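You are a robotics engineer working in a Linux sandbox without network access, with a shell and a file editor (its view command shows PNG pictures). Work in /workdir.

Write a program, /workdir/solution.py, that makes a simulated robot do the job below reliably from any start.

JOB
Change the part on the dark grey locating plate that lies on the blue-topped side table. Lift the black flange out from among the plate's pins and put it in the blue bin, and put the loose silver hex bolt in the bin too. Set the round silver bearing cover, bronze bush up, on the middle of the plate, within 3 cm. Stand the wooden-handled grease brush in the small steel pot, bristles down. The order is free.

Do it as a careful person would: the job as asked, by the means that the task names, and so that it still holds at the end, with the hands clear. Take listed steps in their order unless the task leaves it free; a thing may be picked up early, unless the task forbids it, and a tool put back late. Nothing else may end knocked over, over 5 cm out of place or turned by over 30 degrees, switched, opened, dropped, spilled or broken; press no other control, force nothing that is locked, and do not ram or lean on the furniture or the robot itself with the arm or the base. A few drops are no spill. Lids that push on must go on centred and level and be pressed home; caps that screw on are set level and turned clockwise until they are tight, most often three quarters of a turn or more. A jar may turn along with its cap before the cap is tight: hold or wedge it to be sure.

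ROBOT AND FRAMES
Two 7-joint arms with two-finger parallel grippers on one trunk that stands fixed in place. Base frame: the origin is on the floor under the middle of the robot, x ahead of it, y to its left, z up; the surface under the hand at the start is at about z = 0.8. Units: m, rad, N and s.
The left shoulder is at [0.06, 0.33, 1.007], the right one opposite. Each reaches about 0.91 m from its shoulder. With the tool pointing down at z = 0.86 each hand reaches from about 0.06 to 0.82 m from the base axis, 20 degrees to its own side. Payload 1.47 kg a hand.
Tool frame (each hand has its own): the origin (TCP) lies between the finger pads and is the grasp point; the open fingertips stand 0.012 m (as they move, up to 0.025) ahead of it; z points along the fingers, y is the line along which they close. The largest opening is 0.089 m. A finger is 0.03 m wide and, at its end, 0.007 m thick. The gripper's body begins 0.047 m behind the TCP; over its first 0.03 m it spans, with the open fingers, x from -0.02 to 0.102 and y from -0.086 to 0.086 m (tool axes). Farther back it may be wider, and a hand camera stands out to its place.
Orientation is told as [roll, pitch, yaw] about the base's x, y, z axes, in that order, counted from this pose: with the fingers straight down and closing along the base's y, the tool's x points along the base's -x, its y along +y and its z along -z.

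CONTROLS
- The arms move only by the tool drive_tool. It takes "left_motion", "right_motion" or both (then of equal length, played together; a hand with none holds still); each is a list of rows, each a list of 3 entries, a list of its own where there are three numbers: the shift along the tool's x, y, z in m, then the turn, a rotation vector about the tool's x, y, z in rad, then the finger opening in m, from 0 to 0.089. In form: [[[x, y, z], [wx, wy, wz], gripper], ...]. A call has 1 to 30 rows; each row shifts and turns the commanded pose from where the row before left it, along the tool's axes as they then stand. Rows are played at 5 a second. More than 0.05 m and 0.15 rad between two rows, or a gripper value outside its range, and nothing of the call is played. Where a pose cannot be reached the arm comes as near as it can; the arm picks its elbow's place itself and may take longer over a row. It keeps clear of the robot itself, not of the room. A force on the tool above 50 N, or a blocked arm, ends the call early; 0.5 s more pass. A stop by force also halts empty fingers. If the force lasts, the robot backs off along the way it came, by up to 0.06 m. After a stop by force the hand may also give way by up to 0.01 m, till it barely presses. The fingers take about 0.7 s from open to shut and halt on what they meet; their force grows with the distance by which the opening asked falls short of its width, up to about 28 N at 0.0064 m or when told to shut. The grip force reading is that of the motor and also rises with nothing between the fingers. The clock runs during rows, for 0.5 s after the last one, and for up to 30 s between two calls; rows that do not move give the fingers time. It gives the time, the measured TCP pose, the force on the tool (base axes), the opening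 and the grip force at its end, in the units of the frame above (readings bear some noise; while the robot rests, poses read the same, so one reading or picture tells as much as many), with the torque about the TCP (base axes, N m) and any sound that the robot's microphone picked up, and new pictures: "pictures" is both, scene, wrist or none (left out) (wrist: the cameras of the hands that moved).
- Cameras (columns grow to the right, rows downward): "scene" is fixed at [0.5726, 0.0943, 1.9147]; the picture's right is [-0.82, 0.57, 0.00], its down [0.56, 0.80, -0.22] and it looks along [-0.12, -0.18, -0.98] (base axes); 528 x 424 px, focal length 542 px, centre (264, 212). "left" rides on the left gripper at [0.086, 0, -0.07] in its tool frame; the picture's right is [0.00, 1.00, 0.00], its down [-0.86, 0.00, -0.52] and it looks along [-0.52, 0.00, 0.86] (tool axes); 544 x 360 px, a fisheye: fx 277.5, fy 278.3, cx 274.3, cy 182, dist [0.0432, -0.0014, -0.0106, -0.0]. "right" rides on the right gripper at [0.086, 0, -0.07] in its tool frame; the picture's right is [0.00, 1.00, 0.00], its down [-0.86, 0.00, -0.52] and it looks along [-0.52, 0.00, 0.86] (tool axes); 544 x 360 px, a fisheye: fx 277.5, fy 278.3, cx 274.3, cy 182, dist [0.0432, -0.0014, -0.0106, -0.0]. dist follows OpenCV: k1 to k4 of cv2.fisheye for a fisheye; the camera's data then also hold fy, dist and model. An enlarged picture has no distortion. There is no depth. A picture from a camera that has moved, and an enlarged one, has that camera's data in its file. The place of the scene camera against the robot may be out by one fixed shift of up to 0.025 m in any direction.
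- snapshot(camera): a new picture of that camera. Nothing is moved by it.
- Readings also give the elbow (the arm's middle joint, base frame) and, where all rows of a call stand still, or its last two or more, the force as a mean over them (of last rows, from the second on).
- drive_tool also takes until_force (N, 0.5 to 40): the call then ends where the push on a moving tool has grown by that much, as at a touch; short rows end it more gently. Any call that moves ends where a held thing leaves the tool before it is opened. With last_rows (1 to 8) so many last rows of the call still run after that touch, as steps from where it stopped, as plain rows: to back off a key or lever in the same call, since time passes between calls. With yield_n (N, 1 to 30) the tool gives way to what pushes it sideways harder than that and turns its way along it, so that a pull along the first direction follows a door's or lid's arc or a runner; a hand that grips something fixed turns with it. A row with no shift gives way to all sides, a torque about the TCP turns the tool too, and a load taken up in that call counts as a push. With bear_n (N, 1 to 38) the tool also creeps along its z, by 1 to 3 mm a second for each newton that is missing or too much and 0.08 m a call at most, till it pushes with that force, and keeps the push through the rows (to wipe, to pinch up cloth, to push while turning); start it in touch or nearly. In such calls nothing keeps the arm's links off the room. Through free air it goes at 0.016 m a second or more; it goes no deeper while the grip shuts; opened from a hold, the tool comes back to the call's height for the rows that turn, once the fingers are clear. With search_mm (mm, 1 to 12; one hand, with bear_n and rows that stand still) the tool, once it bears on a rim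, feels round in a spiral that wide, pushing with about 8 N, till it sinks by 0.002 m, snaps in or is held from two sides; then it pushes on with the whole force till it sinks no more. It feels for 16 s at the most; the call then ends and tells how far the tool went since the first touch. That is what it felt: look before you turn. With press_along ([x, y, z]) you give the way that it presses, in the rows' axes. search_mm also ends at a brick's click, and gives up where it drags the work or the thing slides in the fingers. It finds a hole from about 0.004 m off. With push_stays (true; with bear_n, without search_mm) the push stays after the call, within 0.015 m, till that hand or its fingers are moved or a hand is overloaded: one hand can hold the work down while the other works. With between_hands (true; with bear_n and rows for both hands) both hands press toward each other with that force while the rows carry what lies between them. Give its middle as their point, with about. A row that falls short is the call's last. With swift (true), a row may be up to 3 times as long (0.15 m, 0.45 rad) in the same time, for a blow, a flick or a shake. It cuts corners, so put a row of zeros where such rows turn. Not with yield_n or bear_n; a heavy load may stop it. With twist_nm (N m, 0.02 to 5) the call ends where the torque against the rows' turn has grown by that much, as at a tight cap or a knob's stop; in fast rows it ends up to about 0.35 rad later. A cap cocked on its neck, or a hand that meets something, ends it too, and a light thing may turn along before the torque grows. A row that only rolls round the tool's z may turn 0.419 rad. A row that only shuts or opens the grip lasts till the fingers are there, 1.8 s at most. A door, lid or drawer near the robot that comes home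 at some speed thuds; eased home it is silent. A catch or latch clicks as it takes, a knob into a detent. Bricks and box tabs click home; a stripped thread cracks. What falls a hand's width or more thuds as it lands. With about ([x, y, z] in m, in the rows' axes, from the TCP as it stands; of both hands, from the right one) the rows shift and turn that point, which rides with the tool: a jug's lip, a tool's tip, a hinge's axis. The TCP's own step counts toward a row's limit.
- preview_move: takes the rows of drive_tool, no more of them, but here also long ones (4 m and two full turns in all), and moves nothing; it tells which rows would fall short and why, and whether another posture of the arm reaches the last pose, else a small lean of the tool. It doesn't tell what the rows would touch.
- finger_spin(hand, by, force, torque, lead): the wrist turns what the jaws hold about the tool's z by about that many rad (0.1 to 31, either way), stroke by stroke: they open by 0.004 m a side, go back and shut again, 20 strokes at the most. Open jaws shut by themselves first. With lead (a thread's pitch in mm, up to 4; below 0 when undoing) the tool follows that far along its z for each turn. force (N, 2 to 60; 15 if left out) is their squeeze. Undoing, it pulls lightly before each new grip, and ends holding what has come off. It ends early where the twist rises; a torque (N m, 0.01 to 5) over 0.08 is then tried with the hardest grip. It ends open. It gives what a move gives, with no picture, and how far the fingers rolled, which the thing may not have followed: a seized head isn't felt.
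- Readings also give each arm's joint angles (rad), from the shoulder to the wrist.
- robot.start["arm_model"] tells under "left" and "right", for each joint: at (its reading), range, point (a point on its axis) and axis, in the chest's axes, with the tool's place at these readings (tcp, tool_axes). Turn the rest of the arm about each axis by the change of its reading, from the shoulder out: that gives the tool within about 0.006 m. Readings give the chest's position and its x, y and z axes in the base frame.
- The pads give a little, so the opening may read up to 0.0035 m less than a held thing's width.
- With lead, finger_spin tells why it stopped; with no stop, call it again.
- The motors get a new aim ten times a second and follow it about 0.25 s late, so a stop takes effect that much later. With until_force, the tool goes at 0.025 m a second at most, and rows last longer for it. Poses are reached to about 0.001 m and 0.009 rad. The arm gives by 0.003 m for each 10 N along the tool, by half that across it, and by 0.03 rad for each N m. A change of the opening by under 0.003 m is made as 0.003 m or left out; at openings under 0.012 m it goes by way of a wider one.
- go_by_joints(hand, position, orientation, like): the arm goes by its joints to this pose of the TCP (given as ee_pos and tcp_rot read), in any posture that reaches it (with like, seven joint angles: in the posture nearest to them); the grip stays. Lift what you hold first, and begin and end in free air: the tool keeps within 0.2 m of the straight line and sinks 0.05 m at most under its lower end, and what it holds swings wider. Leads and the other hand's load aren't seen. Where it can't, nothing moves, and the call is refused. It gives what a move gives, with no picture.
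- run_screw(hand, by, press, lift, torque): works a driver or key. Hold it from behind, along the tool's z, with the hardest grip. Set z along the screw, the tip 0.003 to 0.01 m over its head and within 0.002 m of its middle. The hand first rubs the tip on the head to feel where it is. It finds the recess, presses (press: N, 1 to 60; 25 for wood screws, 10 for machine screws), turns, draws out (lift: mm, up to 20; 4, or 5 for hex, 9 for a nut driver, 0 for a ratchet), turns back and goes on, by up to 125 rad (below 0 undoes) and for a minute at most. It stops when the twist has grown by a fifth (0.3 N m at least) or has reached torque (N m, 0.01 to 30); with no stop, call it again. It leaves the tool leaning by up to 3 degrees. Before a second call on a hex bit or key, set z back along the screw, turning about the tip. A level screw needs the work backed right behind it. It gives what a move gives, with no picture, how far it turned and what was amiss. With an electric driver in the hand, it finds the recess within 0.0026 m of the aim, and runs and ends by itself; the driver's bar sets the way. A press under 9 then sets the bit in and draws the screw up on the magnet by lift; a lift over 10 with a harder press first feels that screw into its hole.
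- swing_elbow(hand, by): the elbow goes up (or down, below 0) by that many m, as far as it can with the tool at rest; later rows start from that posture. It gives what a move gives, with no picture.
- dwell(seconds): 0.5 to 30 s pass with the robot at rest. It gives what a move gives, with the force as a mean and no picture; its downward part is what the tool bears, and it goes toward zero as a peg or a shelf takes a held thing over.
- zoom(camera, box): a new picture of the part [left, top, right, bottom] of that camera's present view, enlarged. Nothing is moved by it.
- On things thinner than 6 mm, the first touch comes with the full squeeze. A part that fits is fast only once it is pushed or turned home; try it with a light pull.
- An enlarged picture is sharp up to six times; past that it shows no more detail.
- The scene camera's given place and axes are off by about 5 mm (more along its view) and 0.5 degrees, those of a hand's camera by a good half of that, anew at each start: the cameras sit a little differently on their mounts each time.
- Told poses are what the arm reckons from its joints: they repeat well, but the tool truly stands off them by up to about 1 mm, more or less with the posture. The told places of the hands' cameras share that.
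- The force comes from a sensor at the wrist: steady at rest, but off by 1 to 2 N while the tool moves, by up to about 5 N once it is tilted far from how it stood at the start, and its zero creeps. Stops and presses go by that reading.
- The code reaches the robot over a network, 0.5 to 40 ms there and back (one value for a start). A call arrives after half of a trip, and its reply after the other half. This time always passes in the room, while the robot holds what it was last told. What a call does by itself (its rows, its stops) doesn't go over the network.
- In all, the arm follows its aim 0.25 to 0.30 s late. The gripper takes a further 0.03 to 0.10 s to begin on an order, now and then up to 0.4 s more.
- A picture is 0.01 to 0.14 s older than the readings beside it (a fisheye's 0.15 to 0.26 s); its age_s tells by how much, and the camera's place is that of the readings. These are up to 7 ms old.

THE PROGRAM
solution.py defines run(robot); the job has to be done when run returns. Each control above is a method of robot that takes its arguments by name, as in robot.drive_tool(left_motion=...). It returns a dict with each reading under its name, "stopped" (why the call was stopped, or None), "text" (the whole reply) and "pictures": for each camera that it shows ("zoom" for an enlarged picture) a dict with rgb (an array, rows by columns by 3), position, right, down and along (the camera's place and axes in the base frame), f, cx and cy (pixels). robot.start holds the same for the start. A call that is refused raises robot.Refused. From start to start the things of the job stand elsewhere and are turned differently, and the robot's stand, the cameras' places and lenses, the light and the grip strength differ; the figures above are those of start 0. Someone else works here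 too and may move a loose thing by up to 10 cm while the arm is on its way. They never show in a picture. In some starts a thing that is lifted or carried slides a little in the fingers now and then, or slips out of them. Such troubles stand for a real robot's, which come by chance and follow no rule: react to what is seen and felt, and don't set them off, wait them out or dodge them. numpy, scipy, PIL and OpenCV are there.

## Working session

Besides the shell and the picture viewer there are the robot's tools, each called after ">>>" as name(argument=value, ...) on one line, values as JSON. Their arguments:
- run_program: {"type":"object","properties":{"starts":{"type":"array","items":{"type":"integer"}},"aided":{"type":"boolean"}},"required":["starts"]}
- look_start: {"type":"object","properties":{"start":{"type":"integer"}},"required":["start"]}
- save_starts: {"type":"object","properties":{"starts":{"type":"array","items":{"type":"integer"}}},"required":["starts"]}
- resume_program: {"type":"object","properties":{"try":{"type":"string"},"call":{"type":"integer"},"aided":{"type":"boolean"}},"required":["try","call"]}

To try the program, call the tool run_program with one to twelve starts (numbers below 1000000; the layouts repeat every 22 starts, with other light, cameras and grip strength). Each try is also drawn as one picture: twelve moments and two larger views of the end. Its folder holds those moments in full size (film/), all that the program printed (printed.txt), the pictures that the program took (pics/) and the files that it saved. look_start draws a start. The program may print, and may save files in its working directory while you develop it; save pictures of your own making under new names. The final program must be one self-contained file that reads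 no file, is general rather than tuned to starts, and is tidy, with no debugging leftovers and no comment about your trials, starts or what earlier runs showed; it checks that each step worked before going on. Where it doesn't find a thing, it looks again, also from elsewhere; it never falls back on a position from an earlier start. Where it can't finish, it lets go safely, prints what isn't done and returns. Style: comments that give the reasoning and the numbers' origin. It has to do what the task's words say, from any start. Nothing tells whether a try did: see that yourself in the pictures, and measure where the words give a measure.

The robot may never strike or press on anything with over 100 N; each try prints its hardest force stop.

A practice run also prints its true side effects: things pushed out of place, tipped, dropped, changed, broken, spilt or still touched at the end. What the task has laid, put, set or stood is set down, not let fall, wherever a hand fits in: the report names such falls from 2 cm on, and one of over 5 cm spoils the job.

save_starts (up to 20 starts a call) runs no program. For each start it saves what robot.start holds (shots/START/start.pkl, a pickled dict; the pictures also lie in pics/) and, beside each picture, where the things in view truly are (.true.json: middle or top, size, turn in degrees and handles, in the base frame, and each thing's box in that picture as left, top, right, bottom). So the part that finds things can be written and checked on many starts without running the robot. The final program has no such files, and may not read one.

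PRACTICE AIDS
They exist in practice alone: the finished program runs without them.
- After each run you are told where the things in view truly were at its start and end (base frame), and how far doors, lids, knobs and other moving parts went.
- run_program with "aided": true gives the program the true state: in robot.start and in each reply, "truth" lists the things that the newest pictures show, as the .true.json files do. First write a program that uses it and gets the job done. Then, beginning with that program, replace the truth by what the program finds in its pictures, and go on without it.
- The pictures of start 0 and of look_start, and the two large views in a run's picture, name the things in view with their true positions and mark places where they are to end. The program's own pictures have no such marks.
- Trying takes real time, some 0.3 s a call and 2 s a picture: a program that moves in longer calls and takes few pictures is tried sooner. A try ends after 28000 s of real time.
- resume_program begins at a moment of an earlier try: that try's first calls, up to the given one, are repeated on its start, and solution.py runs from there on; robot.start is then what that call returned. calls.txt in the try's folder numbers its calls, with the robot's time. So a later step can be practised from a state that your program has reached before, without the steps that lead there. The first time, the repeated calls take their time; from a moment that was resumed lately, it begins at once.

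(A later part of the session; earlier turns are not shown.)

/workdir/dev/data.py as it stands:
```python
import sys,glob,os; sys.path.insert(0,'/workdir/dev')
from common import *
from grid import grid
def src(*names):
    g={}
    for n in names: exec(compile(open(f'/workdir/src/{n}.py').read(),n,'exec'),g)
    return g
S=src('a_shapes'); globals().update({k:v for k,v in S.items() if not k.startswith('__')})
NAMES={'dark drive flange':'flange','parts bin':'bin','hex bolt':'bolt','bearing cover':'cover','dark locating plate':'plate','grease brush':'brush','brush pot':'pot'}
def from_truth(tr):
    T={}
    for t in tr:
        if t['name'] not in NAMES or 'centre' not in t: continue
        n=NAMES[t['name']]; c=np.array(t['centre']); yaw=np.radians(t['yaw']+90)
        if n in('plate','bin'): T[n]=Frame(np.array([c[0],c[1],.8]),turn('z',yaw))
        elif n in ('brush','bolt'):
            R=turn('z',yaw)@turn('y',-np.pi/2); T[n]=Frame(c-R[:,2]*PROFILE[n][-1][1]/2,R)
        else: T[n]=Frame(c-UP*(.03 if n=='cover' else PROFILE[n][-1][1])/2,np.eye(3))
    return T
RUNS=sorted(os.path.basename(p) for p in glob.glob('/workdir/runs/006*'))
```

>>> run_program(starts=[182,183,184,185,186,187,188,189,190,191,192,193])

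```text
start 182: the program ran to its end; ended at 292 s after 174 calls; force stops 0; side effects: none; picture: runs/035_start182/film.png
truly, at the start (base frame, m): dark drive flange middle [0.73, -0.1, 0.846], turned -90.0 degrees; parts bin middle [0.473, 0.211, 0.862], turned 95.0 degrees; hex bolt middle [0.326, -0.057, 0.807], turned -90.0 degrees; bearing cover middle [0.483, -0.172, 0.815], turned -148.0 degrees; dark locating plate middle [0.73, -0.1, 0.846], turned -90.0 degrees; grease brush middle [0.31, -0.205, 0.811], turned -90.0 degrees; brush pot top [0.508, -0.053, 0.804], turned -19.0 degrees; bronze bush of cover one middle [0.483, -0.172, 0.834], slid to 0.0 (shut 0.0, open 0.014); brush pot middle [0.508, -0.053, 0.84], turned -19.0 degrees
truly, at the end (base frame, m): dark drive flange middle [0.441, 0.211, 0.836], turned -56.0 degrees; parts bin middle [0.473, 0.211, 0.862], turned 95.0 degrees; hex bolt middle [0.542, 0.221, 0.811], turned -79.0 degrees; bearing cover middle [0.732, -0.101, 0.829], turned -135.0 degrees; dark locating plate middle [0.73, -0.1, 0.846], turned -90.0 degrees; grease brush middle [0.507, -0.055, 0.886], turned 129.0 degrees; brush pot top [0.508, -0.053, 0.804], turned -19.0 degrees
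truly, parts that move: bronze bush of cover one slides from 0 (shut) to 14 (open) mm: 0 at the start, 0 to 0 on the way, 0 at the end
Setback: stopped in row 10 (right hand): the held thing left the tool

start 183: the program ran to its end; ended at 249 s after 145 calls; force stops 0; side effects: none; picture: runs/035_start183/film.png
truly, at the start (base frame, m): dark drive flange middle [0.73, -0.1, 0.846], turned -90.0 degrees; parts bin middle [0.452, 0.16, 0.862], turned -34.0 degrees; hex bolt middle [0.326, -0.057, 0.807], turned -90.0 degrees; bearing cover middle [0.506, -0.226, 0.815], turned 87.0 degrees; dark locating plate middle [0.73, -0.1, 0.846], turned -90.0 degrees; grease brush middle [0.31, -0.205, 0.811], turned -90.0 degrees; brush pot top [0.464, -0.099, 0.804], turned 111.0 degrees; brush pot middle [0.464, -0.099, 0.84], turned 111.0 degrees; bronze bush of cover one middle [0.506, -0.226, 0.834], slid to 0.0 (shut 0.0, open 0.014)
truly, at the end (base frame, m): dark drive flange middle [0.474, 0.183, 0.836], turned -105.0 degrees; parts bin middle [0.452, 0.16, 0.862], turned -34.0 degrees; hex bolt middle [0.417, 0.11, 0.811], turned -42.0 degrees; bearing cover middle [0.73, -0.101, 0.829], turned 96.0 degrees; dark locating plate middle [0.73, -0.1, 0.846], turned -90.0 degrees; grease brush middle [0.466, -0.098, 0.886], turned -52.0 degrees; brush pot top [0.464, -0.099, 0.804], turned 111.0 degrees
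truly, parts that move: bronze bush of cover one slides from 0 (shut) to 14 (open) mm: 0 at the start, 0 to 0 on the way, 0 at the end

start 184: the program ran to its end; ended at 292 s after 173 calls; force stops 0; side effects: none; picture: runs/035_start184/film.png
truly, at the start (base frame, m): dark drive flange middle [0.78, -0.05, 0.846], turned -90.0 degrees; parts bin middle [0.488, 0.222, 0.862], turned 108.0 degrees; hex bolt middle [0.376, -0.007, 0.807], turned -90.0 degrees; bearing cover middle [0.572, -0.213, 0.815], turned 104.0 degrees; dark locating plate middle [0.78, -0.05, 0.846], turned -90.0 degrees; grease brush middle [0.36, -0.155, 0.811], turned -90.0 degrees; brush pot top [0.567, -0.033, 0.804], turned -143.0 degrees; bronze bush of cover one middle [0.572, -0.213, 0.834], slid to 0.0 (shut 0.0, open 0.014); brush pot middle [0.567, -0.033, 0.84], turned -143.0 degrees
truly, at the end (base frame, m): dark drive flange middle [0.459, 0.213, 0.836], turned -45.0 degrees; parts bin middle [0.488, 0.222, 0.862], turned 108.0 degrees; hex bolt middle [0.562, 0.245, 0.811], turned -72.0 degrees; bearing cover middle [0.781, -0.047, 0.829], turned 143.0 degrees; dark locating plate middle [0.78, -0.05, 0.846], turned -90.0 degrees; grease brush middle [0.567, -0.036, 0.886], turned -31.0 degrees; brush pot top [0.567, -0.033, 0.804], turned -143.0 degrees
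truly, parts that move: bronze bush of cover one slides from 0 (shut) to 14 (open) mm: 0 at the start, 0 to 0 on the way, 0 at the end

start 185: the program ran to its end; ended at 339 s after 192 calls; force stops 0; side effects: none; picture: runs/035_start185/film.png
truly, at the start (base frame, m): dark drive flange middle [0.83, -0.1, 0.846], turned -90.0 degrees; parts bin middle [0.49, 0.154, 0.862], turned -25.0 degrees; hex bolt middle [0.426, -0.057, 0.807], turned -90.0 degrees; bearing cover middle [0.613, -0.26, 0.815], turned 12.0 degrees; dark locating plate middle [0.83, -0.1, 0.846], turned -90.0 degrees; grease brush middle [0.41, -0.205, 0.811], turned -90.0 degrees; brush pot top [0.53, -0.042, 0.804], turned 139.0 degrees; brush pot middle [0.53, -0.042, 0.84], turned 139.0 degrees
truly, at the end (base frame, m): dark drive flange middle [0.504, 0.171, 0.836], turned -95.0 degrees; parts bin middle [0.49, 0.154, 0.862], turned -25.0 degrees; hex bolt middle [0.461, 0.092, 0.811], turned 168.0 degrees; bearing cover middle [0.83, -0.098, 0.829], turned 61.0 degrees; dark locating plate middle [0.83, -0.1, 0.846], turned -90.0 degrees; grease brush middle [0.527, -0.046, 0.886], turned 140.0 degrees; brush pot top [0.53, -0.042, 0.804], turned 139.0 degrees
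truly, parts that move: bronze bush of cover one slides from 0 (shut) to 14 (open) mm: 0 at the start, 0 to 0 on the way, 0 at the end
Setback: stopped in row 5 (right hand): the force on the tool changed by as much as was asked

start 186: the program ran to its end; ended at 323 s after 197 calls; force stops 0; side effects: none; picture: runs/035_start186/film.png
truly, at the start (base frame, m): dark drive flange middle [0.78, -0.05, 0.846], turned -90.0 degrees; parts bin middle [0.504, 0.163, 0.862], turned 161.0 degrees; hex bolt middle [0.376, -0.007, 0.807], turned -90.0 degrees; bearing cover middle [0.589, -0.158, 0.815], turned 110.0 degrees; dark locating plate middle [0.78, -0.05, 0.846], turned -90.0 degrees; grease brush middle [0.36, -0.155, 0.811], turned -90.0 degrees; brush pot top [0.665, 0.155, 0.804], turned -88.0 degrees; bronze bush of cover one middle [0.589, -0.158, 0.834], slid to 0.0 (shut 0.0, open 0.014)
truly, at the end (base frame, m): dark drive flange middle [0.491, 0.128, 0.836], turned -105.0 degrees; parts bin middle [0.504, 0.163, 0.862], turned 161.0 degrees; hex bolt middle [0.528, 0.23, 0.811], turned -42.0 degrees; bearing cover middle [0.781, -0.051, 0.829], turned 124.0 degrees; dark locating plate middle [0.78, -0.05, 0.846], turned -90.0 degrees; grease brush middle [0.667, 0.146, 0.886], turned 149.0 degrees; brush pot top [0.665, 0.155, 0.804], turned -88.0 degrees
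truly, parts that move: bronze bush of cover one slides from 0 (shut) to 14 (open) mm: 0 at the start, 0 to 0 on the way, 0 at the end
Setback: stopped in row 10 (right hand): the held thing left the tool
Setback: stopped in row 6 (right hand): the held thing left the tool

start 187: the program ran to its end; ended at 296 s after 173 calls; force stops 0; side effects: none; picture: runs/035_start187/film.png
truly, at the start (base frame, m): dark drive flange middle [0.78, -0.05, 0.846], turned -90.0 degrees; parts bin middle [0.5, 0.167, 0.862], turned -138.0 degrees; hex bolt middle [0.376, -0.007, 0.807], turned -90.0 degrees; bearing cover middle [0.403, -0.234, 0.815], turned 103.0 degrees; dark locating plate middle [0.78, -0.05, 0.846], turned -90.0 degrees; grease brush middle [0.36, -0.155, 0.811], turned -90.0 degrees; brush pot top [0.606, -0.195, 0.804], turned 30.0 degrees; bronze bush of cover one middle [0.403, -0.234, 0.834], slid to 0.0 (shut 0.0, open 0.014); brush pot middle [0.606, -0.195, 0.84], turned 30.0 degrees
truly, at the end (base frame, m): dark drive flange middle [0.525, 0.147, 0.836], turned -15.0 degrees; parts bin middle [0.5, 0.167, 0.862], turned -138.0 degrees; hex bolt middle [0.454, 0.218, 0.811], turned -112.0 degrees; bearing cover middle [0.78, -0.049, 0.829], turned 54.0 degrees; dark locating plate middle [0.78, -0.05, 0.846], turned -90.0 degrees; grease brush middle [0.604, -0.195, 0.886], turned -10.0 degrees; brush pot top [0.606, -0.195, 0.804], turned 30.0 degrees
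truly, parts that move: bronze bush of cover one slides from 0 (shut) to 14 (open) mm: 0 at the start, 0 to 0 on the way, 0 at the end

start 188: the program ran to its end; ended at 306 s after 173 calls; force stops 0; side effects: none; picture: runs/035_start188/film.png
truly, at the start (base frame, m): dark drive flange middle [0.73, -0.05, 0.846], turned -90.0 degrees; parts bin middle [0.465, 0.218, 0.862], turned -18.0 degrees; hex bolt middle [0.326, -0.007, 0.807], turned -90.0 degrees; bearing cover middle [0.465, -0.194, 0.815], turned -43.0 degrees; dark locating plate middle [0.73, -0.05, 0.846], turned -90.0 degrees; grease brush middle [0.31, -0.155, 0.811], turned -90.0 degrees; brush pot top [0.535, 0.019, 0.804], turned -33.0 degrees; bronze bush of cover one middle [0.465, -0.194, 0.834], slid to 0.0 (shut 0.0, open 0.014); brush pot middle [0.535, 0.019, 0.84], turned -33.0 degrees
truly, at the end (base frame, m): dark drive flange middle [0.473, 0.236, 0.836], turned 0.0 degrees; parts bin middle [0.465, 0.218, 0.862], turned -18.0 degrees; hex bolt middle [0.445, 0.154, 0.811], turned -12.0 degrees; bearing cover middle [0.73, -0.05, 0.829], turned -44.0 degrees; dark locating plate middle [0.73, -0.05, 0.846], turned -90.0 degrees; grease brush middle [0.535, 0.018, 0.886], turned 150.0 degrees; brush pot top [0.535, 0.019, 0.804], turned -33.0 degrees
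truly, parts that move: bronze bush of cover one slides from 0 (shut) to 14 (open) mm: 0 at the start, 0 to 0 on the way, 0 at the end

start 189: the program ran to its end; ended at 440 s after 247 calls; force stops 0; side effects: none; picture: runs/035_start189/film.png
truly, at the start (base frame, m): dark drive flange middle [0.78, -0.05, 0.846], turned -90.0 degrees; parts bin middle [0.471, 0.169, 0.862], turned 86.0 degrees; hex bolt middle [0.376, -0.007, 0.807], turned -90.0 degrees; bearing cover middle [0.544, -0.22, 0.815], turned 124.0 degrees; dark locating plate middle [0.78, -0.05, 0.846], turned -90.0 degrees; grease brush middle [0.36, -0.155, 0.811], turned -90.0 degrees; brush pot top [0.483, -0.02, 0.804], turned -19.0 degrees; brush pot middle [0.483, -0.02, 0.84], turned -19.0 degrees; bronze bush of cover one middle [0.544, -0.22, 0.834], slid to 0.0 (shut 0.0, open 0.014)
truly, at the end (base frame, m): dark drive flange middle [0.441, 0.168, 0.836], turned 74.0 degrees; parts bin middle [0.471, 0.169, 0.862], turned 86.0 degrees; hex bolt middle [0.547, 0.161, 0.828], turned -47.0 degrees; bearing cover middle [0.78, -0.051, 0.829], turned 163.0 degrees; dark locating plate middle [0.78, -0.05, 0.846], turned -90.0 degrees; grease brush middle [0.482, -0.022, 0.886], turned 140.0 degrees; brush pot top [0.483, -0.02, 0.804], turned -19.0 degrees
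truly, parts that move: bronze bush of cover one slides from 0 (shut) to 14 (open) mm: 0 at the start, 0 to 0 on the way, 0 at the end
Setback: stopped in row 6 (right hand): the held thing left the tool
Setback: stopped in row 6 (right hand): the held thing left the tool
Setback: stopped in row 12 (left hand): the held thing left the tool
Setback: stopped in row 5 (left hand): the held thing left the tool

start 190: the program ran to its end; ended at 391 s after 212 calls; force stops 0; side effects: none; picture: runs/035_start190/film.png
truly, at the start (base frame, m): dark drive flange middle [0.73, -0.1, 0.846], turned -90.0 degrees; parts bin middle [0.425, 0.148, 0.862], turned 60.0 degrees; hex bolt middle [0.326, -0.057, 0.807], turned -90.0 degrees; bearing cover middle [0.431, -0.104, 0.815], turned -14.0 degrees; dark locating plate middle [0.73, -0.1, 0.846], turned -90.0 degrees; grease brush middle [0.31, -0.205, 0.811], turned -90.0 degrees; brush pot top [0.552, -0.126, 0.804], turned 97.0 degrees; bronze bush of cover one middle [0.431, -0.104, 0.834], slid to 0.0 (shut 0.0, open 0.014); brush pot middle [0.552, -0.126, 0.84], turned 97.0 degrees
truly, at the end (base frame, m): dark drive flange middle [0.396, 0.161, 0.836], turned -86.0 degrees; parts bin middle [0.425, 0.148, 0.862], turned 60.0 degrees; hex bolt middle [0.422, 0.039, 0.807], turned -102.0 degrees; bearing cover middle [0.731, -0.101, 0.829], turned -133.0 degrees; dark locating plate middle [0.73, -0.1, 0.846], turned -90.0 degrees; grease brush middle [0.553, -0.125, 0.886], turned 137.0 degrees; brush pot top [0.552, -0.126, 0.804], turned 97.0 degrees
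truly, parts that move: bronze bush of cover one slides from 0 (shut) to 14 (open) mm: 0 at the start, 0 to 0 on the way, 0 at the end
Setback: stopped in row 13 (left hand): the held thing left the tool
Setback: no grip on the bolt is in reach and has room
Setback: stopped in row 9 (left hand): the held thing left the tool
Setback: stopped in row 9 (left hand): the held thing left the tool
Setback: stopped in row 4 (right hand): the force on the tool changed by as much as was asked
Setback: no grip on the bolt is in reach and has room
Setback: no grip on the bolt is in reach and has room
Setback: no grip on the bolt is in reach and has room
Setback: no grip on the bolt is in reach and has room
Setback: no grip on the bolt is in reach and has room
Not done: the bolt was not seen in its place (bin).

start 191: the program ran to its end; ended at 269 s after 168 calls; force stops 0; side effects: none; picture: runs/035_start191/film.png
truly, at the start (base frame, m): dark drive flange middle [0.73, -0.05, 0.846], turned -90.0 degrees; parts bin middle [0.461, 0.179, 0.862], turned 160.0 degrees; hex bolt middle [0.326, -0.007, 0.807], turned -90.0 degrees; bearing cover middle [0.49, -0.213, 0.815], turned -11.0 degrees; dark locating plate middle [0.73, -0.05, 0.846], turned -90.0 degrees; grease brush middle [0.31, -0.155, 0.811], turned -90.0 degrees; brush pot top [0.47, -0.038, 0.804], turned -156.0 degrees; brush pot middle [0.47, -0.038, 0.84], turned -156.0 degrees; bronze bush of cover one middle [0.49, -0.213, 0.834], slid to 0.0 (shut 0.0, open 0.014)
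truly, at the end (base frame, m): dark drive flange middle [0.453, 0.142, 0.836], turned -175.0 degrees; parts bin middle [0.461, 0.179, 0.862], turned 160.0 degrees; hex bolt middle [0.484, 0.236, 0.811], turned -42.0 degrees; bearing cover middle [0.729, -0.051, 0.829], turned -11.0 degrees; dark locating plate middle [0.73, -0.05, 0.846], turned -90.0 degrees; grease brush middle [0.47, -0.041, 0.886], turned 142.0 degrees; brush pot top [0.47, -0.038, 0.804], turned -156.0 degrees
truly, parts that move: bronze bush of cover one slides from 0 (shut) to 14 (open) mm: 0 at the start, 0 to 0 on the way, 0 at the end

start 192: the program ran to its end; ended at 304 s after 174 calls; force stops 0; side effects: none; picture: runs/035_start192/film.png
truly, at the start (base frame, m): dark drive flange middle [0.78, -0.05, 0.846], turned -90.0 degrees; parts bin middle [0.401, 0.172, 0.862], turned 164.0 degrees; hex bolt middle [0.376, -0.007, 0.807], turned -90.0 degrees; bearing cover middle [0.573, -0.102, 0.815], turned 31.0 degrees; dark locating plate middle [0.78, -0.05, 0.846], turned -90.0 degrees; grease brush middle [0.36, -0.155, 0.811], turned -90.0 degrees; brush pot top [0.453, -0.081, 0.804], turned -82.0 degrees; brush pot middle [0.453, -0.081, 0.84], turned -82.0 degrees; bronze bush of cover one middle [0.573, -0.102, 0.834], slid to 0.0 (shut 0.0, open 0.014)
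truly, at the end (base frame, m): dark drive flange middle [0.394, 0.14, 0.836], turned -75.0 degrees; parts bin middle [0.401, 0.172, 0.862], turned 164.0 degrees; hex bolt middle [0.42, 0.241, 0.811], turned -12.0 degrees; bearing cover middle [0.78, -0.052, 0.829], turned 2.0 degrees; dark locating plate middle [0.78, -0.05, 0.846], turned -90.0 degrees; grease brush middle [0.451, -0.08, 0.886], turned -49.0 degrees; brush pot top [0.453, -0.081, 0.804], turned -82.0 degrees
truly, parts that move: bronze bush of cover one slides from 0 (shut) to 14 (open) mm: 0 at the start, 0 to 0 on the way, 0 at the end

start 193: the program ran to its end; ended at 302 s after 175 calls; force stops 0; side effects: none; picture: runs/035_start193/film.png
truly, at the start (base frame, m): dark drive flange middle [0.78, -0.1, 0.846], turned -90.0 degrees; parts bin middle [0.558, 0.205, 0.862], turned 101.0 degrees; hex bolt middle [0.376, -0.057, 0.807], turned -90.0 degrees; bearing cover middle [0.503, -0.201, 0.815], turned 89.0 degrees; dark locating plate middle [0.78, -0.1, 0.846], turned -90.0 degrees; grease brush middle [0.36, -0.205, 0.811], turned -90.0 degrees; bronze bush of cover one middle [0.503, -0.201, 0.834], slid to 0.0 (shut 0.0, open 0.014); brush pot middle [0.466, -0.004, 0.84], turned 41.0 degrees
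truly, at the end (base frame, m): dark drive flange middle [0.536, 0.199, 0.836], turned -90.0 degrees; parts bin middle [0.558, 0.205, 0.862], turned 101.0 degrees; hex bolt middle [0.629, 0.219, 0.811], turned -92.0 degrees; bearing cover middle [0.78, -0.099, 0.829], turned 80.0 degrees; dark locating plate middle [0.78, -0.1, 0.846], turned -90.0 degrees; grease brush middle [0.465, -0.004, 0.886], turned 119.0 degrees; brush pot top [0.466, -0.004, 0.804], turned 41.0 degrees
truly, parts that move: bronze bush of cover one slides from 0 (shut) to 14 (open) mm: 0 at the start, 0 to 0 on the way, 0 at the end
```

View /workdir/runs/035_start190/film.png

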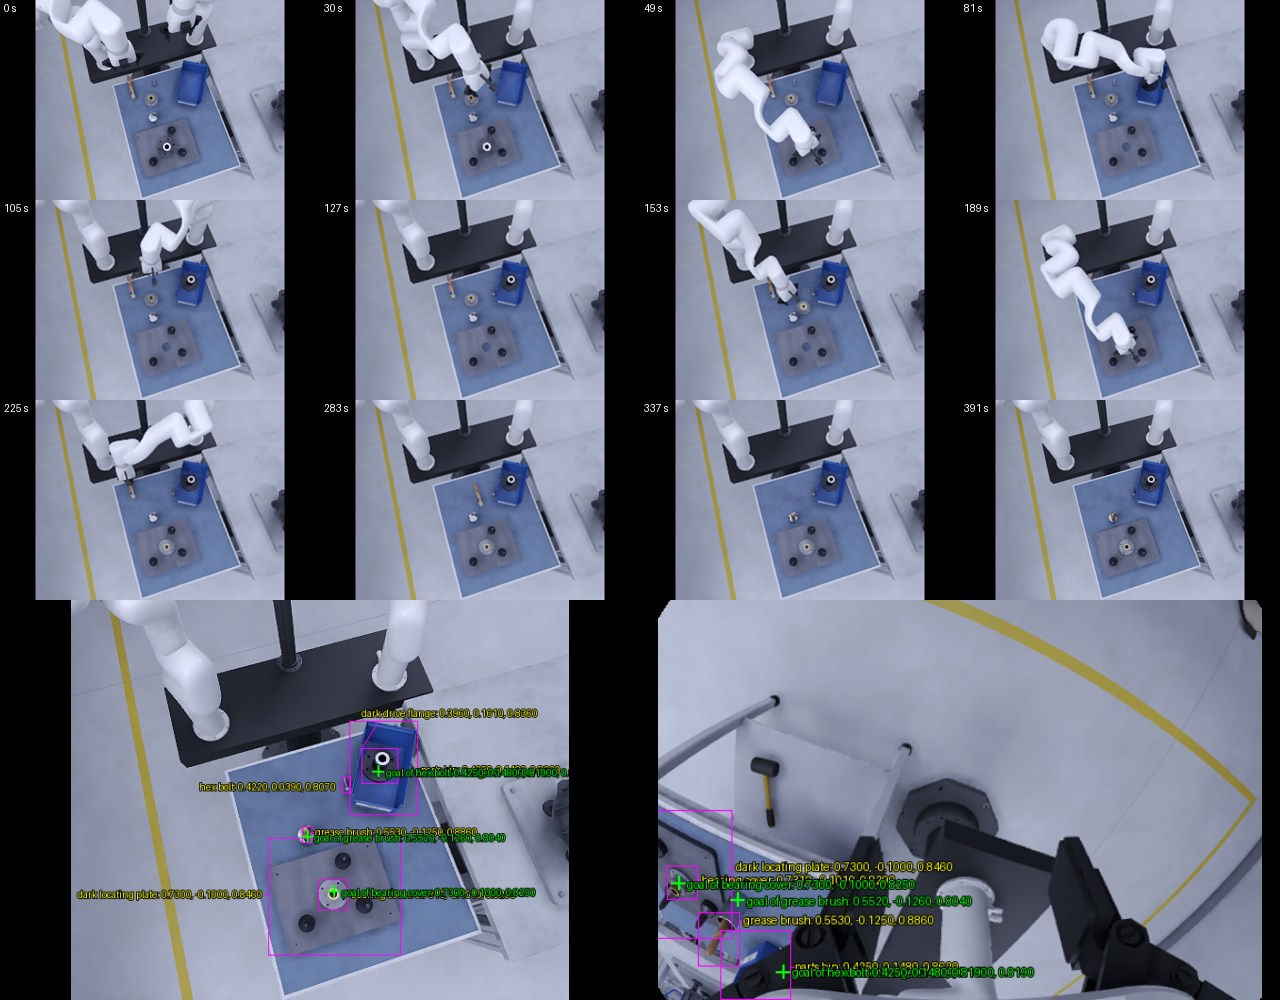

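```bash
cd /workdir/dev; cat t_plan2.py; ls ../runs/035_start190; awk '{printf "%s:%s ", $1, substr($4,1,3)}' ../runs/035_start190/calls.txt | cut -c1-1800
```

```text
from data import *
import time
G=src('a_shapes','b_vision','c_plan','d_arms','e_world','f_job')
class Fake:
    Refused=KeyError
    def __init__(s,n): s.start=load(n)
    def preview_move(s,**k): return {'text':''}
def fakejob(s=0):
    j=G['Job'](Fake(s)); j.arms.park=lambda h:None; return j
def opt(o): return '%s %.0f h%.0f t%.0f r%.0f'%(o.hand[0],o.room*1000,*np.degrees(o.pose[1:]))
def setup(j,s):
    T={n:G['Frame'](*f) for n,f in from_truth(truth(s).values()).items()}; j.world.things=T
    j.world.table=T['plate'].apply([[-.46,-.19,0],[.18,-.19,0],[.18,.37,0],[-.46,.37,0]])[:,:2].astype(np.float32); return T
def playout(j,n):
    T=j.world.things; o=[]; j.staged=set()
    for k in range(3):
        try: p=j.plan(n)
        except G['Setback']: o.append(n+' NOPLAN'); break
        o.append('%s%s %s>%s'%(n[:3],'*' if p.staged else '',opt(p.pick),opt(p.put)[2:])); T[n]=p.put.pose.frame@G['as_gripped'](n,p.grip,p.pick.pose.frame,T[n])
        if not p.staged:
            if n in('flange','bolt'): o[-1]+=' x%.0f'%(1000*T['bin'].inverse().apply(G['middle'](n,T[n]))[0])
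            break
        j.staged.add(n)
    return o
if __name__=='__main__':
    j=fakejob()
    for s in range(22):
        setup(j,s); t0=time.time()
        if len(j.world.things)<7: setup(j,s+22)
        if len(j.world.things)<7: print(s,'incomplete'); continue
        print(s,' | '.join(x for n in ('flange','bolt') for x in playout(j,n)),'%.0fs'%(time.time()-t0))
calls.txt
film
film.png
pics
printed.txt
solution.py
1:dri 2:dri 3:go_ 4:dri 5:dri 6:go_ 7:zoo 8:zoo 9:zoo 10:zoo 11:dri 12:sna 13:dri 14:go_ 15:zoo 16:zoo 17:zoo 18:zoo 19:pre 20:dri 21:sna 22:dri 23:sna 24:dri 25:sna 26:dri 27:dri 28:sna 29:pre 30:pre 31:pre 32:dri 33:sna 34:dri 35:sna 36:zoo 37:zoo 38:zoo 39:zoo 40:dri 41:sna 42:zoo 43:zoo 44:zoo 45:zoo 46:dri 47:dri 48:dri 49:dri 50:dri 51:go_ 52:zoo 53:zoo 54:zoo 55:zoo 56:pre 57:dri 58:sna 59:dri 60:sna 61:dri 62:sna 63:dri 64:dri 65:dri 66:dri 67:go_ 68:zoo 69:zoo 70:zoo 71:zoo 72:zoo 73:zoo 74:zoo 75:zoo 76:pre 77:dri 78:sna 79:dri 80:sna 81:dri 82:sna 83:dri 84:pre 85:dri 86:sna 87:dri 88:sna 89:dri 90:sna 91:dri 92:dri 93:sna 94:pre 95:pre 96:dri 97:sna 98:dri 99:sna 100:dri 101:sna 102:dri 103:dri 104:dri 105:dri 106:go_ 107:zoo 108:zoo 109:zoo 110:zoo 111:pre 112:dri 113:dri 114:sna 115:dri 116:sna 117:dri 118:sna 119:dri 120:dri 121:sna 122:pre 123:pre 124:dri 125:dri 126:dri 127:go_ 128:zoo 129:zoo 130:zoo 131:zoo 132:pre 133:dri 134:sna 135:dri 136:sna 137:dri 138:sna 139:dri 140:dri 141:sna 142:pre 143:pre 144:dri 145:dri 146:dri 147:go_ 148:zoo 149:zoo 150:zoo 151:zoo 152:pre 153:dri 154:sna 155:dri 156:sna 157:dri 158:sna 159:dri 160:dri 161:sna 162:pre 163:pre 164:dri 165:sna 166:zoo 167:zoo 168:zoo 169:zoo 170:dri 171:sna 172:dri 173:sna 174:dri 175:dri 176:dri 177:go_ 178:zoo 179:zoo 180:zoo 181:zoo 182:pre 183:dri 184:sna 185:dri 186:dri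 187:dri 188:go_ 189:zoo 190:zoo 191:zoo 192:zoo 193:zoo 194:zoo 195:zoo 196:zoo 197:zoo 198:zoo 199:zoo 200:zoo 201:zoo 202:zoo 203:zoo 204:zoo 205:zoo 206:zoo 207:zoo 208:zoo 209:zoo 210:zoo 211:zoo 212:zoo 
```

```bash
cd /workdir && cmp solution.py src_v35/final.py && echo same && wc -l src/*.py && cat src/c_plan.py
```

```text
same
   266 src/a_shapes.py
   467 src/b_vision.py
   298 src/c_plan.py
   127 src/d_arms.py
   116 src/e_aided.py
   202 src/e_world.py
   385 src/f_job.py
    16 src/z_plate.py
    80 src/z_spy.py
    16 src/z_test.py
  1973 total
# ---------------------------------------------------------------------------
# Planning: which grips and set-downs are in reach, and how much room each leaves.
# ---------------------------------------------------------------------------

HANDS = ('right', 'left')
# From the arm model: the wrist joint lies 0.247 behind the TCP and 0.076 beside the tool's
# axis; upper arm and forearm together span 0.649, of which a bent elbow may use 0.635.
WRIST_BACK, WRIST_ASIDE, ARM_SPAN = 0.247, 0.076, 0.635
WRIST_RADIUS = 0.06                 # takes in that joint's housing and the forearm's end
NEAREST_WRIST = 0.23                # closer to the shoulder's column the arm folds onto itself
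NEAREST_OTHER = 0.18                # closer to the other shoulder's column the arms meet
MOST_SPIN = 2.5                     # the last joint ends at 3.05; the rest is for the elbow's swing
MOST_TILT = 1.4                     # nearer to level than this, the forearm comes down among the things
CRUISE_Z = TABLE_Z + BIN_TOP + 0.02         # hand and load cross the table above this
MARGINS = (0.002, 0.004, 0.006, 0.008, 0.01, 0.014, 0.02)
HEADINGS = np.radians(np.arange(-180, 180, 10))
LAST_STRETCH = 0.06                 # this far before the grip the fingertips are still clear of any thing they take
BOUNCE = 0.14                       # a thing that slips out may bounce about as far as it falls

# A family of grips in which the thing sits alike in the hand. width is the thing's width
# between the pads, enter the opening to come in with and leave the one to let go with.
# A slanting grip takes a toppled thing; it comes in along the fingers, past the overhanging disc.
Grip = namedtuple('Grip', 'poses liking width enter leave slanting', defaults=[False])
Option = namedtuple('Option', 'score room hand pose')


def only(pose):
    """The family of this one pose."""
    return pose._replace(p=pose.p[None], heading=np.array([pose.heading]))


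class HeightMap:
    """The top of everything on the table. The hand comes and goes straight up and down,
    so a pose that lies above this map can also be reached without touching anything."""

    CELL, CORNER, SIZE = 0.002, np.array([-0.1, -0.7]), (650, 700)

    def __init__(self, things):
        places = np.moveaxis(np.indices(self.SIZE) + 0.5, 0, -1) * self.CELL + self.CORNER
        ground = ground_at(things, places).astype(np.float32)
        tops = np.zeros(self.SIZE, np.float32)
        for name, frame in things.items():
            x, y, z = frame.apply(np.vstack(solid_parts(name, 0.0013))).T
            np.maximum.at(tops.ravel(), self._cells(x, y), z.astype(np.float32))
        self.grown = []
        for margin in MARGINS:
            n = round(margin / self.CELL)
            disc = (np.hypot(*np.mgrid[-n:n + 1, -n:n + 1]) <= n + 0.01).astype(np.uint8)
            # Things are meant to touch the ground, so it gets no margin upward.
            self.grown.append(np.maximum(cv2.dilate(ground, disc) - 0.002,
                                         cv2.dilate(tops, disc) + margin).ravel())

    def _cells(self, x, y):
        i = np.clip(((x - self.CORNER[0]) / self.CELL).astype(int), 0, self.SIZE[0] - 1)
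        j = np.clip(((y - self.CORNER[1]) / self.CELL).astype(int), 0, self.SIZE[1] - 1)
        return i * self.SIZE[1] + j

    def room(self, points, poses):
        """The largest margin that these tool points keep in each pose; 0 where they would touch."""
        places, headings, tilt, roll = poses
        points = Pose(np.zeros(3), 0.0, tilt, roll).frame.apply(points)
        points = points[points[:, 2] + places[:, 2].min() < self.grown[-1].max()]
        points = points[np.argsort(points[:, 2])]
        underside = np.unique(np.round(points[:, :2] / 0.003), axis=0, return_index=True)[1]
        x, y, z = points[underside].T
        room = np.zeros(len(places))
        for batch in np.array_split(np.arange(len(places)), len(places) // 300 + 1):
            c, s, p = np.cos(headings[batch, None]), np.sin(headings[batch, None]), places[batch]
            cells, heights = self._cells(p[:, :1] + c * x - s * y, p[:, 1:2] + s * x + c * y), p[:, 2:] + z
            for margin, grown in zip(MARGINS, self.grown):
                free = (heights > grown[cells]).all(1)
                batch, cells, heights = batch[free], cells[free], heights[free]
                room[batch] = margin
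        return room

    def room_at(self, points, pose):
        return self.room(points, only(pose))[0]


def strain(shoulder, heights, poses):
    """About 0 for an easy pose, 1 at the edge of what the arm can do, infinite beyond."""
    places, headings, tilt, roll = poses
    along = headed(Pose(np.zeros(3), 0.0, tilt, roll).frame.axis, headings)
    back = places - WRIST_BACK * along - shoulder
    out = level(bearing(back))
    wrist = back - WRIST_ASIDE * unit(out - (out * along).sum(-1, keepdims=True) * along)
    span = np.linalg.norm(wrist + (CRUISE_Z - TABLE_Z) * UP, axis=-1)           # longest on the way in
    worst = np.maximum.reduce([1 + (np.arccos(-along[:, 2].clip(-1)) - MOST_TILT) / 0.2,
                               (np.abs(wrap(headings - bearing(back))) / MOST_SPIN) ** 3,
                               1 + (span - ARM_SPAN) / 0.04,
                               1 + (NEAREST_WRIST - np.hypot(back[:, 0], back[:, 1])) / 0.08,
                               1 + (NEAREST_OTHER - np.hypot(back[:, 0], back[:, 1] + 2 * shoulder[1])) / 0.08,
                               1 + (np.abs(back[:, 1] + shoulder[1]) - WORK_REACH) / 0.04])
    clear = heights.room(ball(WRIST_RADIUS), Pose(wrist + shoulder, headings, 0.0)) > 0
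    return np.where(clear & (worst <= 1), worst, np.inf)


def rank(shoulders, heights, points, poses, liking):
    """The usable poses as options, best first. Scores count in metres of room."""
    def among(which):
        return poses._replace(p=poses.p[which], heading=poses.heading[which])

    strains = {hand: strain(shoulder, heights, poses) for hand, shoulder in shoulders.items()}
    usable = np.flatnonzero(np.isfinite(np.min(list(strains.values()), axis=0)))
    if not len(usable):
        return []
    room, liking = heights.room(points, among(usable)), np.broadcast_to(liking, len(poses.p))
    # The square root makes the first millimetres of room count most.
    options = [Option(np.sqrt(r * MARGINS[-1]) + liking[i] - 0.003 * s[i], r, hand, among(i))
               for hand, s in strains.items() for i, r in zip(usable, room) if r > 0 and np.isfinite(s[i])]
    return sorted(options, key=lambda option: -option.score)


def lowest_fingertip(width, tilt):
    """How far under the TCP the lower corner of a 0.03 wide finger lies."""
    return finger_reach(width) * np.cos(tilt) + 0.015 * abs(np.sin(tilt))


def low_grip(spot, ground, heading, tilt, liking, width, enter, leave):
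    """A grip on something that lies, with the fingertips 1.5 mm over the ground."""
    # Tilted fingers reach down with one corner only, so that corner goes toward the spot.
    corner = finger_reach(width) * np.sin(tilt) - 0.015 * np.cos(tilt) * np.clip(tilt / 0.7, -1, 1)
    place = spot - corner * level(heading)
    place[2] = ground + 0.0015 + lowest_fingertip(width, tilt)
    return Grip(only(Pose(place, heading, tilt)), liking, width, enter, leave)


def righting_grips(name, thing, ground):
    """Grips across a toppled thing's hub or boss, 4 mm clear of its disc, with the camera on either side."""
    radius, disc = PROFILE[name][3]
    for off_axis, side in product(np.radians([20, 40, 60, 70, 80]), (1, -1)):
        tilt, heading = side * (lean_of(thing) - off_axis), bearing(-side * thing.axis)
        pose = Pose(thing.apply([0, 0, disc + 0.004 + lowest_fingertip(2 * radius, off_axis)]), heading, tilt)
        too_low = max(0, ground + 0.003 + lowest_fingertip(2 * radius, tilt) - pose.p[2])
        if abs(tilt) < MOST_TILT:
            place = pose.p - too_low / np.cos(tilt) * pose.frame.axis
            # The nearer the fingers are to the thing's axis, the nearer to upright they can set it down.
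            yield Grip(only(Pose(place, heading, tilt)), -0.004 * off_axis, 2 * radius, 0.076, 0.066, True)


def rim_grips(name, thing):
    """Grips on the raised edge of a toppled thing's disc, with the fingertips 4 mm clear of its hub or boss."""
    hub, disc = PROFILE[name][3]
    for tilt, side in product(np.radians([-30, -15, 0, 15, 30, 40]), (1, -1)):
        heading, roll = bearing(thing.axis) + side * np.pi / 2, side * (lean_of(thing) - np.pi / 2)
        pose = Pose(thing.apply([0, 0, disc / 2]), heading, tilt, roll)
        place = pose.frame.apply([0, 0, -hub - 0.004 - finger_reach(disc)])
        # The more the hand tilts, the more the weight twists the pads. Opened wide, they can leave straight up.
        yield Grip(only(pose._replace(p=place)), -0.006 * abs(tilt), disc, 0.044, 0.066, True)


def grips(name, thing, things):
    """The ways to take hold of a thing."""
    ground, along = float(ground_at(things, middle(name, thing))), bearing(thing.axis)
    in_bin = over_bin(things, middle(name, thing))
    raised = 0.04 * np.hypot(*thing.axis[:2])           # a leaning disc is this much higher under an open finger
    if toppled(name, thing):
        yield from righting_grips(name, thing, ground)
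        yield from rim_grips(name, thing)
    elif name == 'flange':
        # The firmest grip takes the whole hub, with the fingertips 3 mm over the disc.
        for tilt in np.radians([10, 20, 27, 34, 42, 50]):
            hub = thing.apply([0, 0, 0.015 + raised + lowest_fingertip(0.048, tilt)])
            places = hub - 0.005 * np.sin(tilt) * level(HEADINGS)
            yield Grip(Pose(places, HEADINGS, tilt), 0.004 - 0.004 * tilt, 0.048, 0.072, 0.062)
        # For the bin the pads take only the hub's upper 25 mm. That, and the TCP standing 6 mm past the
        # hub's axis, keeps palm and camera off the walls; the knuckles can spare 3.5 mm a side to open.
        places = thing.apply([0, 0, max(0.054, 0.042 + raised)]) + 0.006 * level(HEADINGS)
        for tilt in np.radians([8, 14, 20, 27]):
            yield Grip(Pose(places, HEADINGS, tilt), -0.004 * tilt, 0.048, 0.058 if in_bin else 0.072, 0.055)
    elif name in ('cover', 'pot'):
        # The cover by its boss, with the fingertips 3 mm over the disc; the bush slides, so it is left alone.
        # The pot, which is just as wide, by its upper 30 mm.
        for tilt in np.radians([10, 20, 28, 35, 42]):
            place = thing.apply([0, 0, (0.05 if name == 'pot' else 0.011) + raised + lowest_fingertip(0.052, tilt)])
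            yield Grip(Pose(np.tile(place, (len(HEADINGS), 1)), HEADINGS, tilt), -0.004 * tilt, 0.052, 0.076, 0.066)
    elif name == 'brush':
        # Leaning toward the bristles shares the quarter turn that stands the brush up between grip
        # and set-down. 0.11 from the bristles' end, the fingers stay over the 0.08 high pot.
        for station, tilt in product((0.11, 0.125), np.radians([20, 30, 40, 50])):
            liking = -0.2 * (station - 0.11) - 0.005 * abs(tilt - 0.7)
            yield low_grip(thing.apply([0, 0, station]), ground, along + np.pi, tilt, liking, 0.02, 0.042, 0.06)
        # Out of a tight place any grip on the handle will do, to lay it down elsewhere.
        for station, side, tilt in product((0.062, 0.09, 0.145), (0, np.pi), np.radians([-20, 0, 40])):
            yield low_grip(thing.apply([0, 0, station]), ground, along + side, tilt, -0.01, 0.02, 0.042, 0.06)
    elif is_upright(thing):
        # A bolt that stands is taken by its shank, with the fingertips 6 mm over its head.
        for tilt in np.radians([-20, -10, 0, 15, 30]):
            places = thing.apply([0, 0, 0.014 + lowest_fingertip(0.01, tilt)]) - 0.01 * np.sin(tilt) * level(HEADINGS)
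            yield Grip(Pose(places, HEADINGS, tilt), -0.008 * abs(tilt), 0.01, 0.038, 0.021)
    else:
        shank = thing.apply([0, 0, 0.029])
        for side, tilt in product((0, np.pi), np.radians([-30, -20, -10, -5, 0, 15, 30, 45])):
            # Across the shank. Askew, the fingers open wider and swing the bolt into line as they close.
            for skew in np.radians([-45, -30, -15, 0, 15, 30, 45]):
                for enter in (0.038, 0.024):
                    yield low_grip(shank, ground, along + side + skew, tilt,
                                   0.3 * (enter - 0.038) - 0.008 * abs(tilt) - 0.012 * abs(skew),
                                   0.01, round(enter + 0.03 * abs(skew), 3), 0.021)
            # By head or tip, for a bolt whose other end lies against or on something. The width is between the two.
            for station in (0.004, 0.044):
                yield low_grip(thing.apply([0, 0, station]), ground, along + side, tilt,
                               -0.012 - 0.008 * abs(tilt), 0.015, 0.038, 0.028)
            # End to end, for a bolt that lies close along a wall; its flat ends square it up from 12 degrees off.
            # Upright pads are wide enough to take it 6 mm off their middle.
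            for skew, aside in product(np.radians([-12, 0, 12]), (-0.006, 0, 0.006) if abs(tilt) < 0.2 else (0,)):
                yield low_grip(thing.apply([0, aside, 0.024]), ground, along + side + skew + np.pi / 2, tilt,
                               -0.006 - 0.006 * abs(tilt) - 0.012 * abs(skew) - 0.2 * abs(aside), 0.048, 0.068, 0.058)


def coming_in(grip):
    """The points that the open hand passes through on its way to a grip, other than those straight above."""
    hand = np.vstack(hand_parts(grip.enter, 0.004))
    return np.vstack([hand - [0, 0, back] for back in spaced(0, LAST_STRETCH * grip.slanting, 0.02)])


def endwise(in_hand):
    """Whether the pads close along the thing's axis rather than across it."""
    return abs(in_hand.axis[1]) > 0.9


def as_gripped(name, grip, tool, thing):
    """The thing in the tool's frame once the fingers have closed: they centre it and swing it into line."""
    in_hand = tool.inverse() @ thing
    line = in_hand.axis * ([0, 1, 0] if endwise(in_hand) else [1, 0, 1])
    swing = Rotation.align_vectors(line, in_hand.axis)[0].as_matrix()
    centre = in_hand.apply([0, 0, grip.width / 2]) if endwise(in_hand) else middle(name, in_hand)
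    return Frame(centre * [1, 0, 1] - swing @ centre, swing) @ in_hand


def free_spots(name, things, table):
    """Places on the table to put a thing down between two grips, and the liking for each."""
    grid = np.mgrid[0.3:0.75:0.015, -0.35:0.35:0.015].reshape(2, -1).T
    radius, gap, depth = LEVER.get(name, radius_of(name)), gap_to(things, grid), depth_within(table, grid)
    flat = ground_at(things, grid[:, None] + (radius + 0.02) * level(HEADINGS)[:, :2]).max(1) == TABLE_Z
    # Open fingers need up to 0.1 around them, and a thing that falls may bounce as far toward the table's edge.
    liking = 0.2 * np.minimum(gap - 0.1, 0) + 0.1 * np.minimum(depth - 0.12, 0)
    liking -= 0.02 * np.hypot(grid[:, 0] - 0.45, grid[:, 1])        # both arms reach well round (0.45, 0)
    best = [i for i in np.argsort(-liking) if flat[i] and depth[i] > radius + 0.02][:25]
    return np.c_[grid[best], np.full(len(best), TABLE_Z)], liking[best]


def bends(name, track, things, table):
    """Sideways shifts for the places along a load's track, best first. A load should pass over open table,
    where a slip does no harm; over another thing it could topple, or topple that."""
    phase, aside = np.linspace(0, np.pi, len(track)), np.cross(UP, track[-1] - track[0])
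    shifts = np.array([np.outer(bow * np.sin(phase) + wave * np.sin(2 * phase), aside)
                       for bow, wave in product(np.linspace(-0.6, 0.6, 13), np.linspace(-0.3, 0.3, 7))])
    tracks = track + shifts
    places, lengths = (tracks[:, 1:] + tracks[:, :-1]) / 2, np.linalg.norm(np.diff(tracks, axis=1), axis=2)
    harm = ramp(gap_to(things, places) - radius_of(name), 0.03, -0.01) + ramp(depth_within(table, places), BOUNCE, 0)
    # A stretch in harm's way is worth a detour five times as long.
    return shifts[np.argsort(((1 + 5 * harm) * lengths).sum(1))]


def goal_spots(name, things, pot_home):
    """Where a thing may end, and the liking for each spot."""
    if name == 'pot':
        offsets = block((-0.02, -0.02, 0), (0.02, 0.02, 0), 0.01)
        return pot_home.p + offsets, -0.2 * np.linalg.norm(offsets, axis=1)
    if name == 'cover':
        return things['plate'].apply([[0, 0, PLATE_TOP]]), np.zeros(1)
    if name == 'brush':
        return things['pot'].apply([[0, 0, POT_FLOOR]]), np.zeros(1)
    # The flange goes toward one end, best the back, which leaves the bolt a place on the floor at the other.
    along = [-0.038, -0.03, 0.022, 0.03, 0.038] if name == 'flange' else np.linspace(-0.084, 0.084, 25)
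    x, y = [g.ravel() for g in np.meshgrid(along, np.linspace(-1, 1, 5) * (0.006 if name == 'flange' else 0.016))]
    liking = 0.04 * x if name == 'flange' else -0.01 * x
    return things['bin'].apply(np.c_[x, y, np.full(len(x), BIN_FLOOR)]), liking - 0.1 * np.abs(y)


def set_downs(shoulders, heights, name, in_hand, grip, spots, liking):
    """Options for setting the held thing down on one of the spots. liking has a row for each spot."""
    final = (spots[:, 2] > TABLE_Z).any()
    into_pot = final and name == 'brush'
    if not len(spots) or (final and name == 'cover' and endwise(in_hand)):      # only the flange may end on its side
        return []
    tilt, roll, upright = grip.poses.tilt, 0.0, np.arctan2(in_hand.axis[0], -in_hand.axis[2])
    if name in LYING:                       # unless it goes into the pot, it is laid down as it lay
        tilt = upright if into_pot else tilt
    elif endwise(in_hand):                  # held by its rim, it is laid on its side
        roll = np.sign(in_hand.axis[1]) * (ON_SIDE[name] - np.pi / 2)
    elif grip.slanting:
        # Beyond these tilts the camera or the wrist would meet the table. Let go, the thing rocks the rest of the way.
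        tilt = np.clip(upright, -0.85, 1.0)
    else:
        # After a slide it is turned back upright, but by 0.2 at most: beyond that it
        # hangs loosely, would only swing back, and rights itself as it lands.
        tilt = np.clip(upright, tilt - 0.2, tilt + 0.2)
    load = in_hand.apply(np.vstack(solid_parts(name, 0.003)))
    tilted = Pose(np.zeros(3), 0.0, tilt, roll).frame
    foot = tilted.apply(middle(name, in_hand))
    foot[2] = tilted.apply(load)[:, 2].min()
    poses = Pose((spots[:, None] - headed(foot, HEADINGS)).reshape(-1, 3), np.tile(HEADINGS, len(spots)), tilt, roll)
    points = np.vstack(hand_parts(grip.leave, 0.004) + ([] if into_pot else [load]))
    if not final and name != 'bolt':        # handle, hub or boss toward the robot suits the next grip
        liking = liking - 0.008 * headed(tilted.R @ in_hand.axis, HEADINGS)[:, 0]
    return rank(shoulders, heights, points, poses, np.broadcast_to(liking, (len(spots), len(HEADINGS))).ravel())
```

```bash
cd /workdir && cat dev/t_plan2.py && cat runs/035_start190/printed.txt | tail -30
```

```text
from data import *
import time
G=src('a_shapes','b_vision','c_plan','d_arms','e_world','f_job')
class Fake:
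    Refused=KeyError
    def __init__(s,n): s.start=load(n)
    def preview_move(s,**k): return {'text':''}
def fakejob(s=0):
    j=G['Job'](Fake(s)); j.arms.park=lambda h:None; return j
def opt(o): return '%s %.0f h%.0f t%.0f r%.0f'%(o.hand[0],o.room*1000,*np.degrees(o.pose[1:]))
def setup(j,s):
    T={n:G['Frame'](*f) for n,f in from_truth(truth(s).values()).items()}; j.world.things=T
    j.world.table=T['plate'].apply([[-.46,-.19,0],[.18,-.19,0],[.18,.37,0],[-.46,.37,0]])[:,:2].astype(np.float32); return T
def playout(j,n):
    T=j.world.things; o=[]; j.staged=set()
    for k in range(3):
        try: p=j.plan(n)
        except G['Setback']: o.append(n+' NOPLAN'); break
        o.append('%s%s %s>%s'%(n[:3],'*' if p.staged else '',opt(p.pick),opt(p.put)[2:])); T[n]=p.put.pose.frame@G['as_gripped'](n,p.grip,p.pick.pose.frame,T[n])
        if not p.staged:
            if n in('flange','bolt'): o[-1]+=' x%.0f'%(1000*T['bin'].inverse().apply(G['middle'](n,T[n]))[0])
            break
        j.staged.add(n)
    return o
if __name__=='__main__':
    j=fakejob()
    for s in range(22):
        setup(j,s); t0=time.time()
        if len(j.world.things)<7: setup(j,s+22)
        if len(j.world.things)<7: print(s,'incomplete'); continue
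        print(s,' | '.join(x for n in ('flange','bolt') for x in playout(j,n)),'%.0fs'%(time.time()-t0))
Setback: stopped in row 13 (left hand): the held thing left the tool
Setback: no grip on the bolt is in reach and has room
Setback: stopped in row 9 (left hand): the held thing left the tool
Setback: stopped in row 9 (left hand): the held thing left the tool
Setback: stopped in row 4 (right hand): the force on the tool changed by as much as was asked
Setback: no grip on the bolt is in reach and has room
Setback: no grip on the bolt is in reach and has room
Setback: no grip on the bolt is in reach and has room
Setback: no grip on the bolt is in reach and has room
Setback: no grip on the bolt is in reach and has room
Not done: the bolt was not seen in its place (bin).
```

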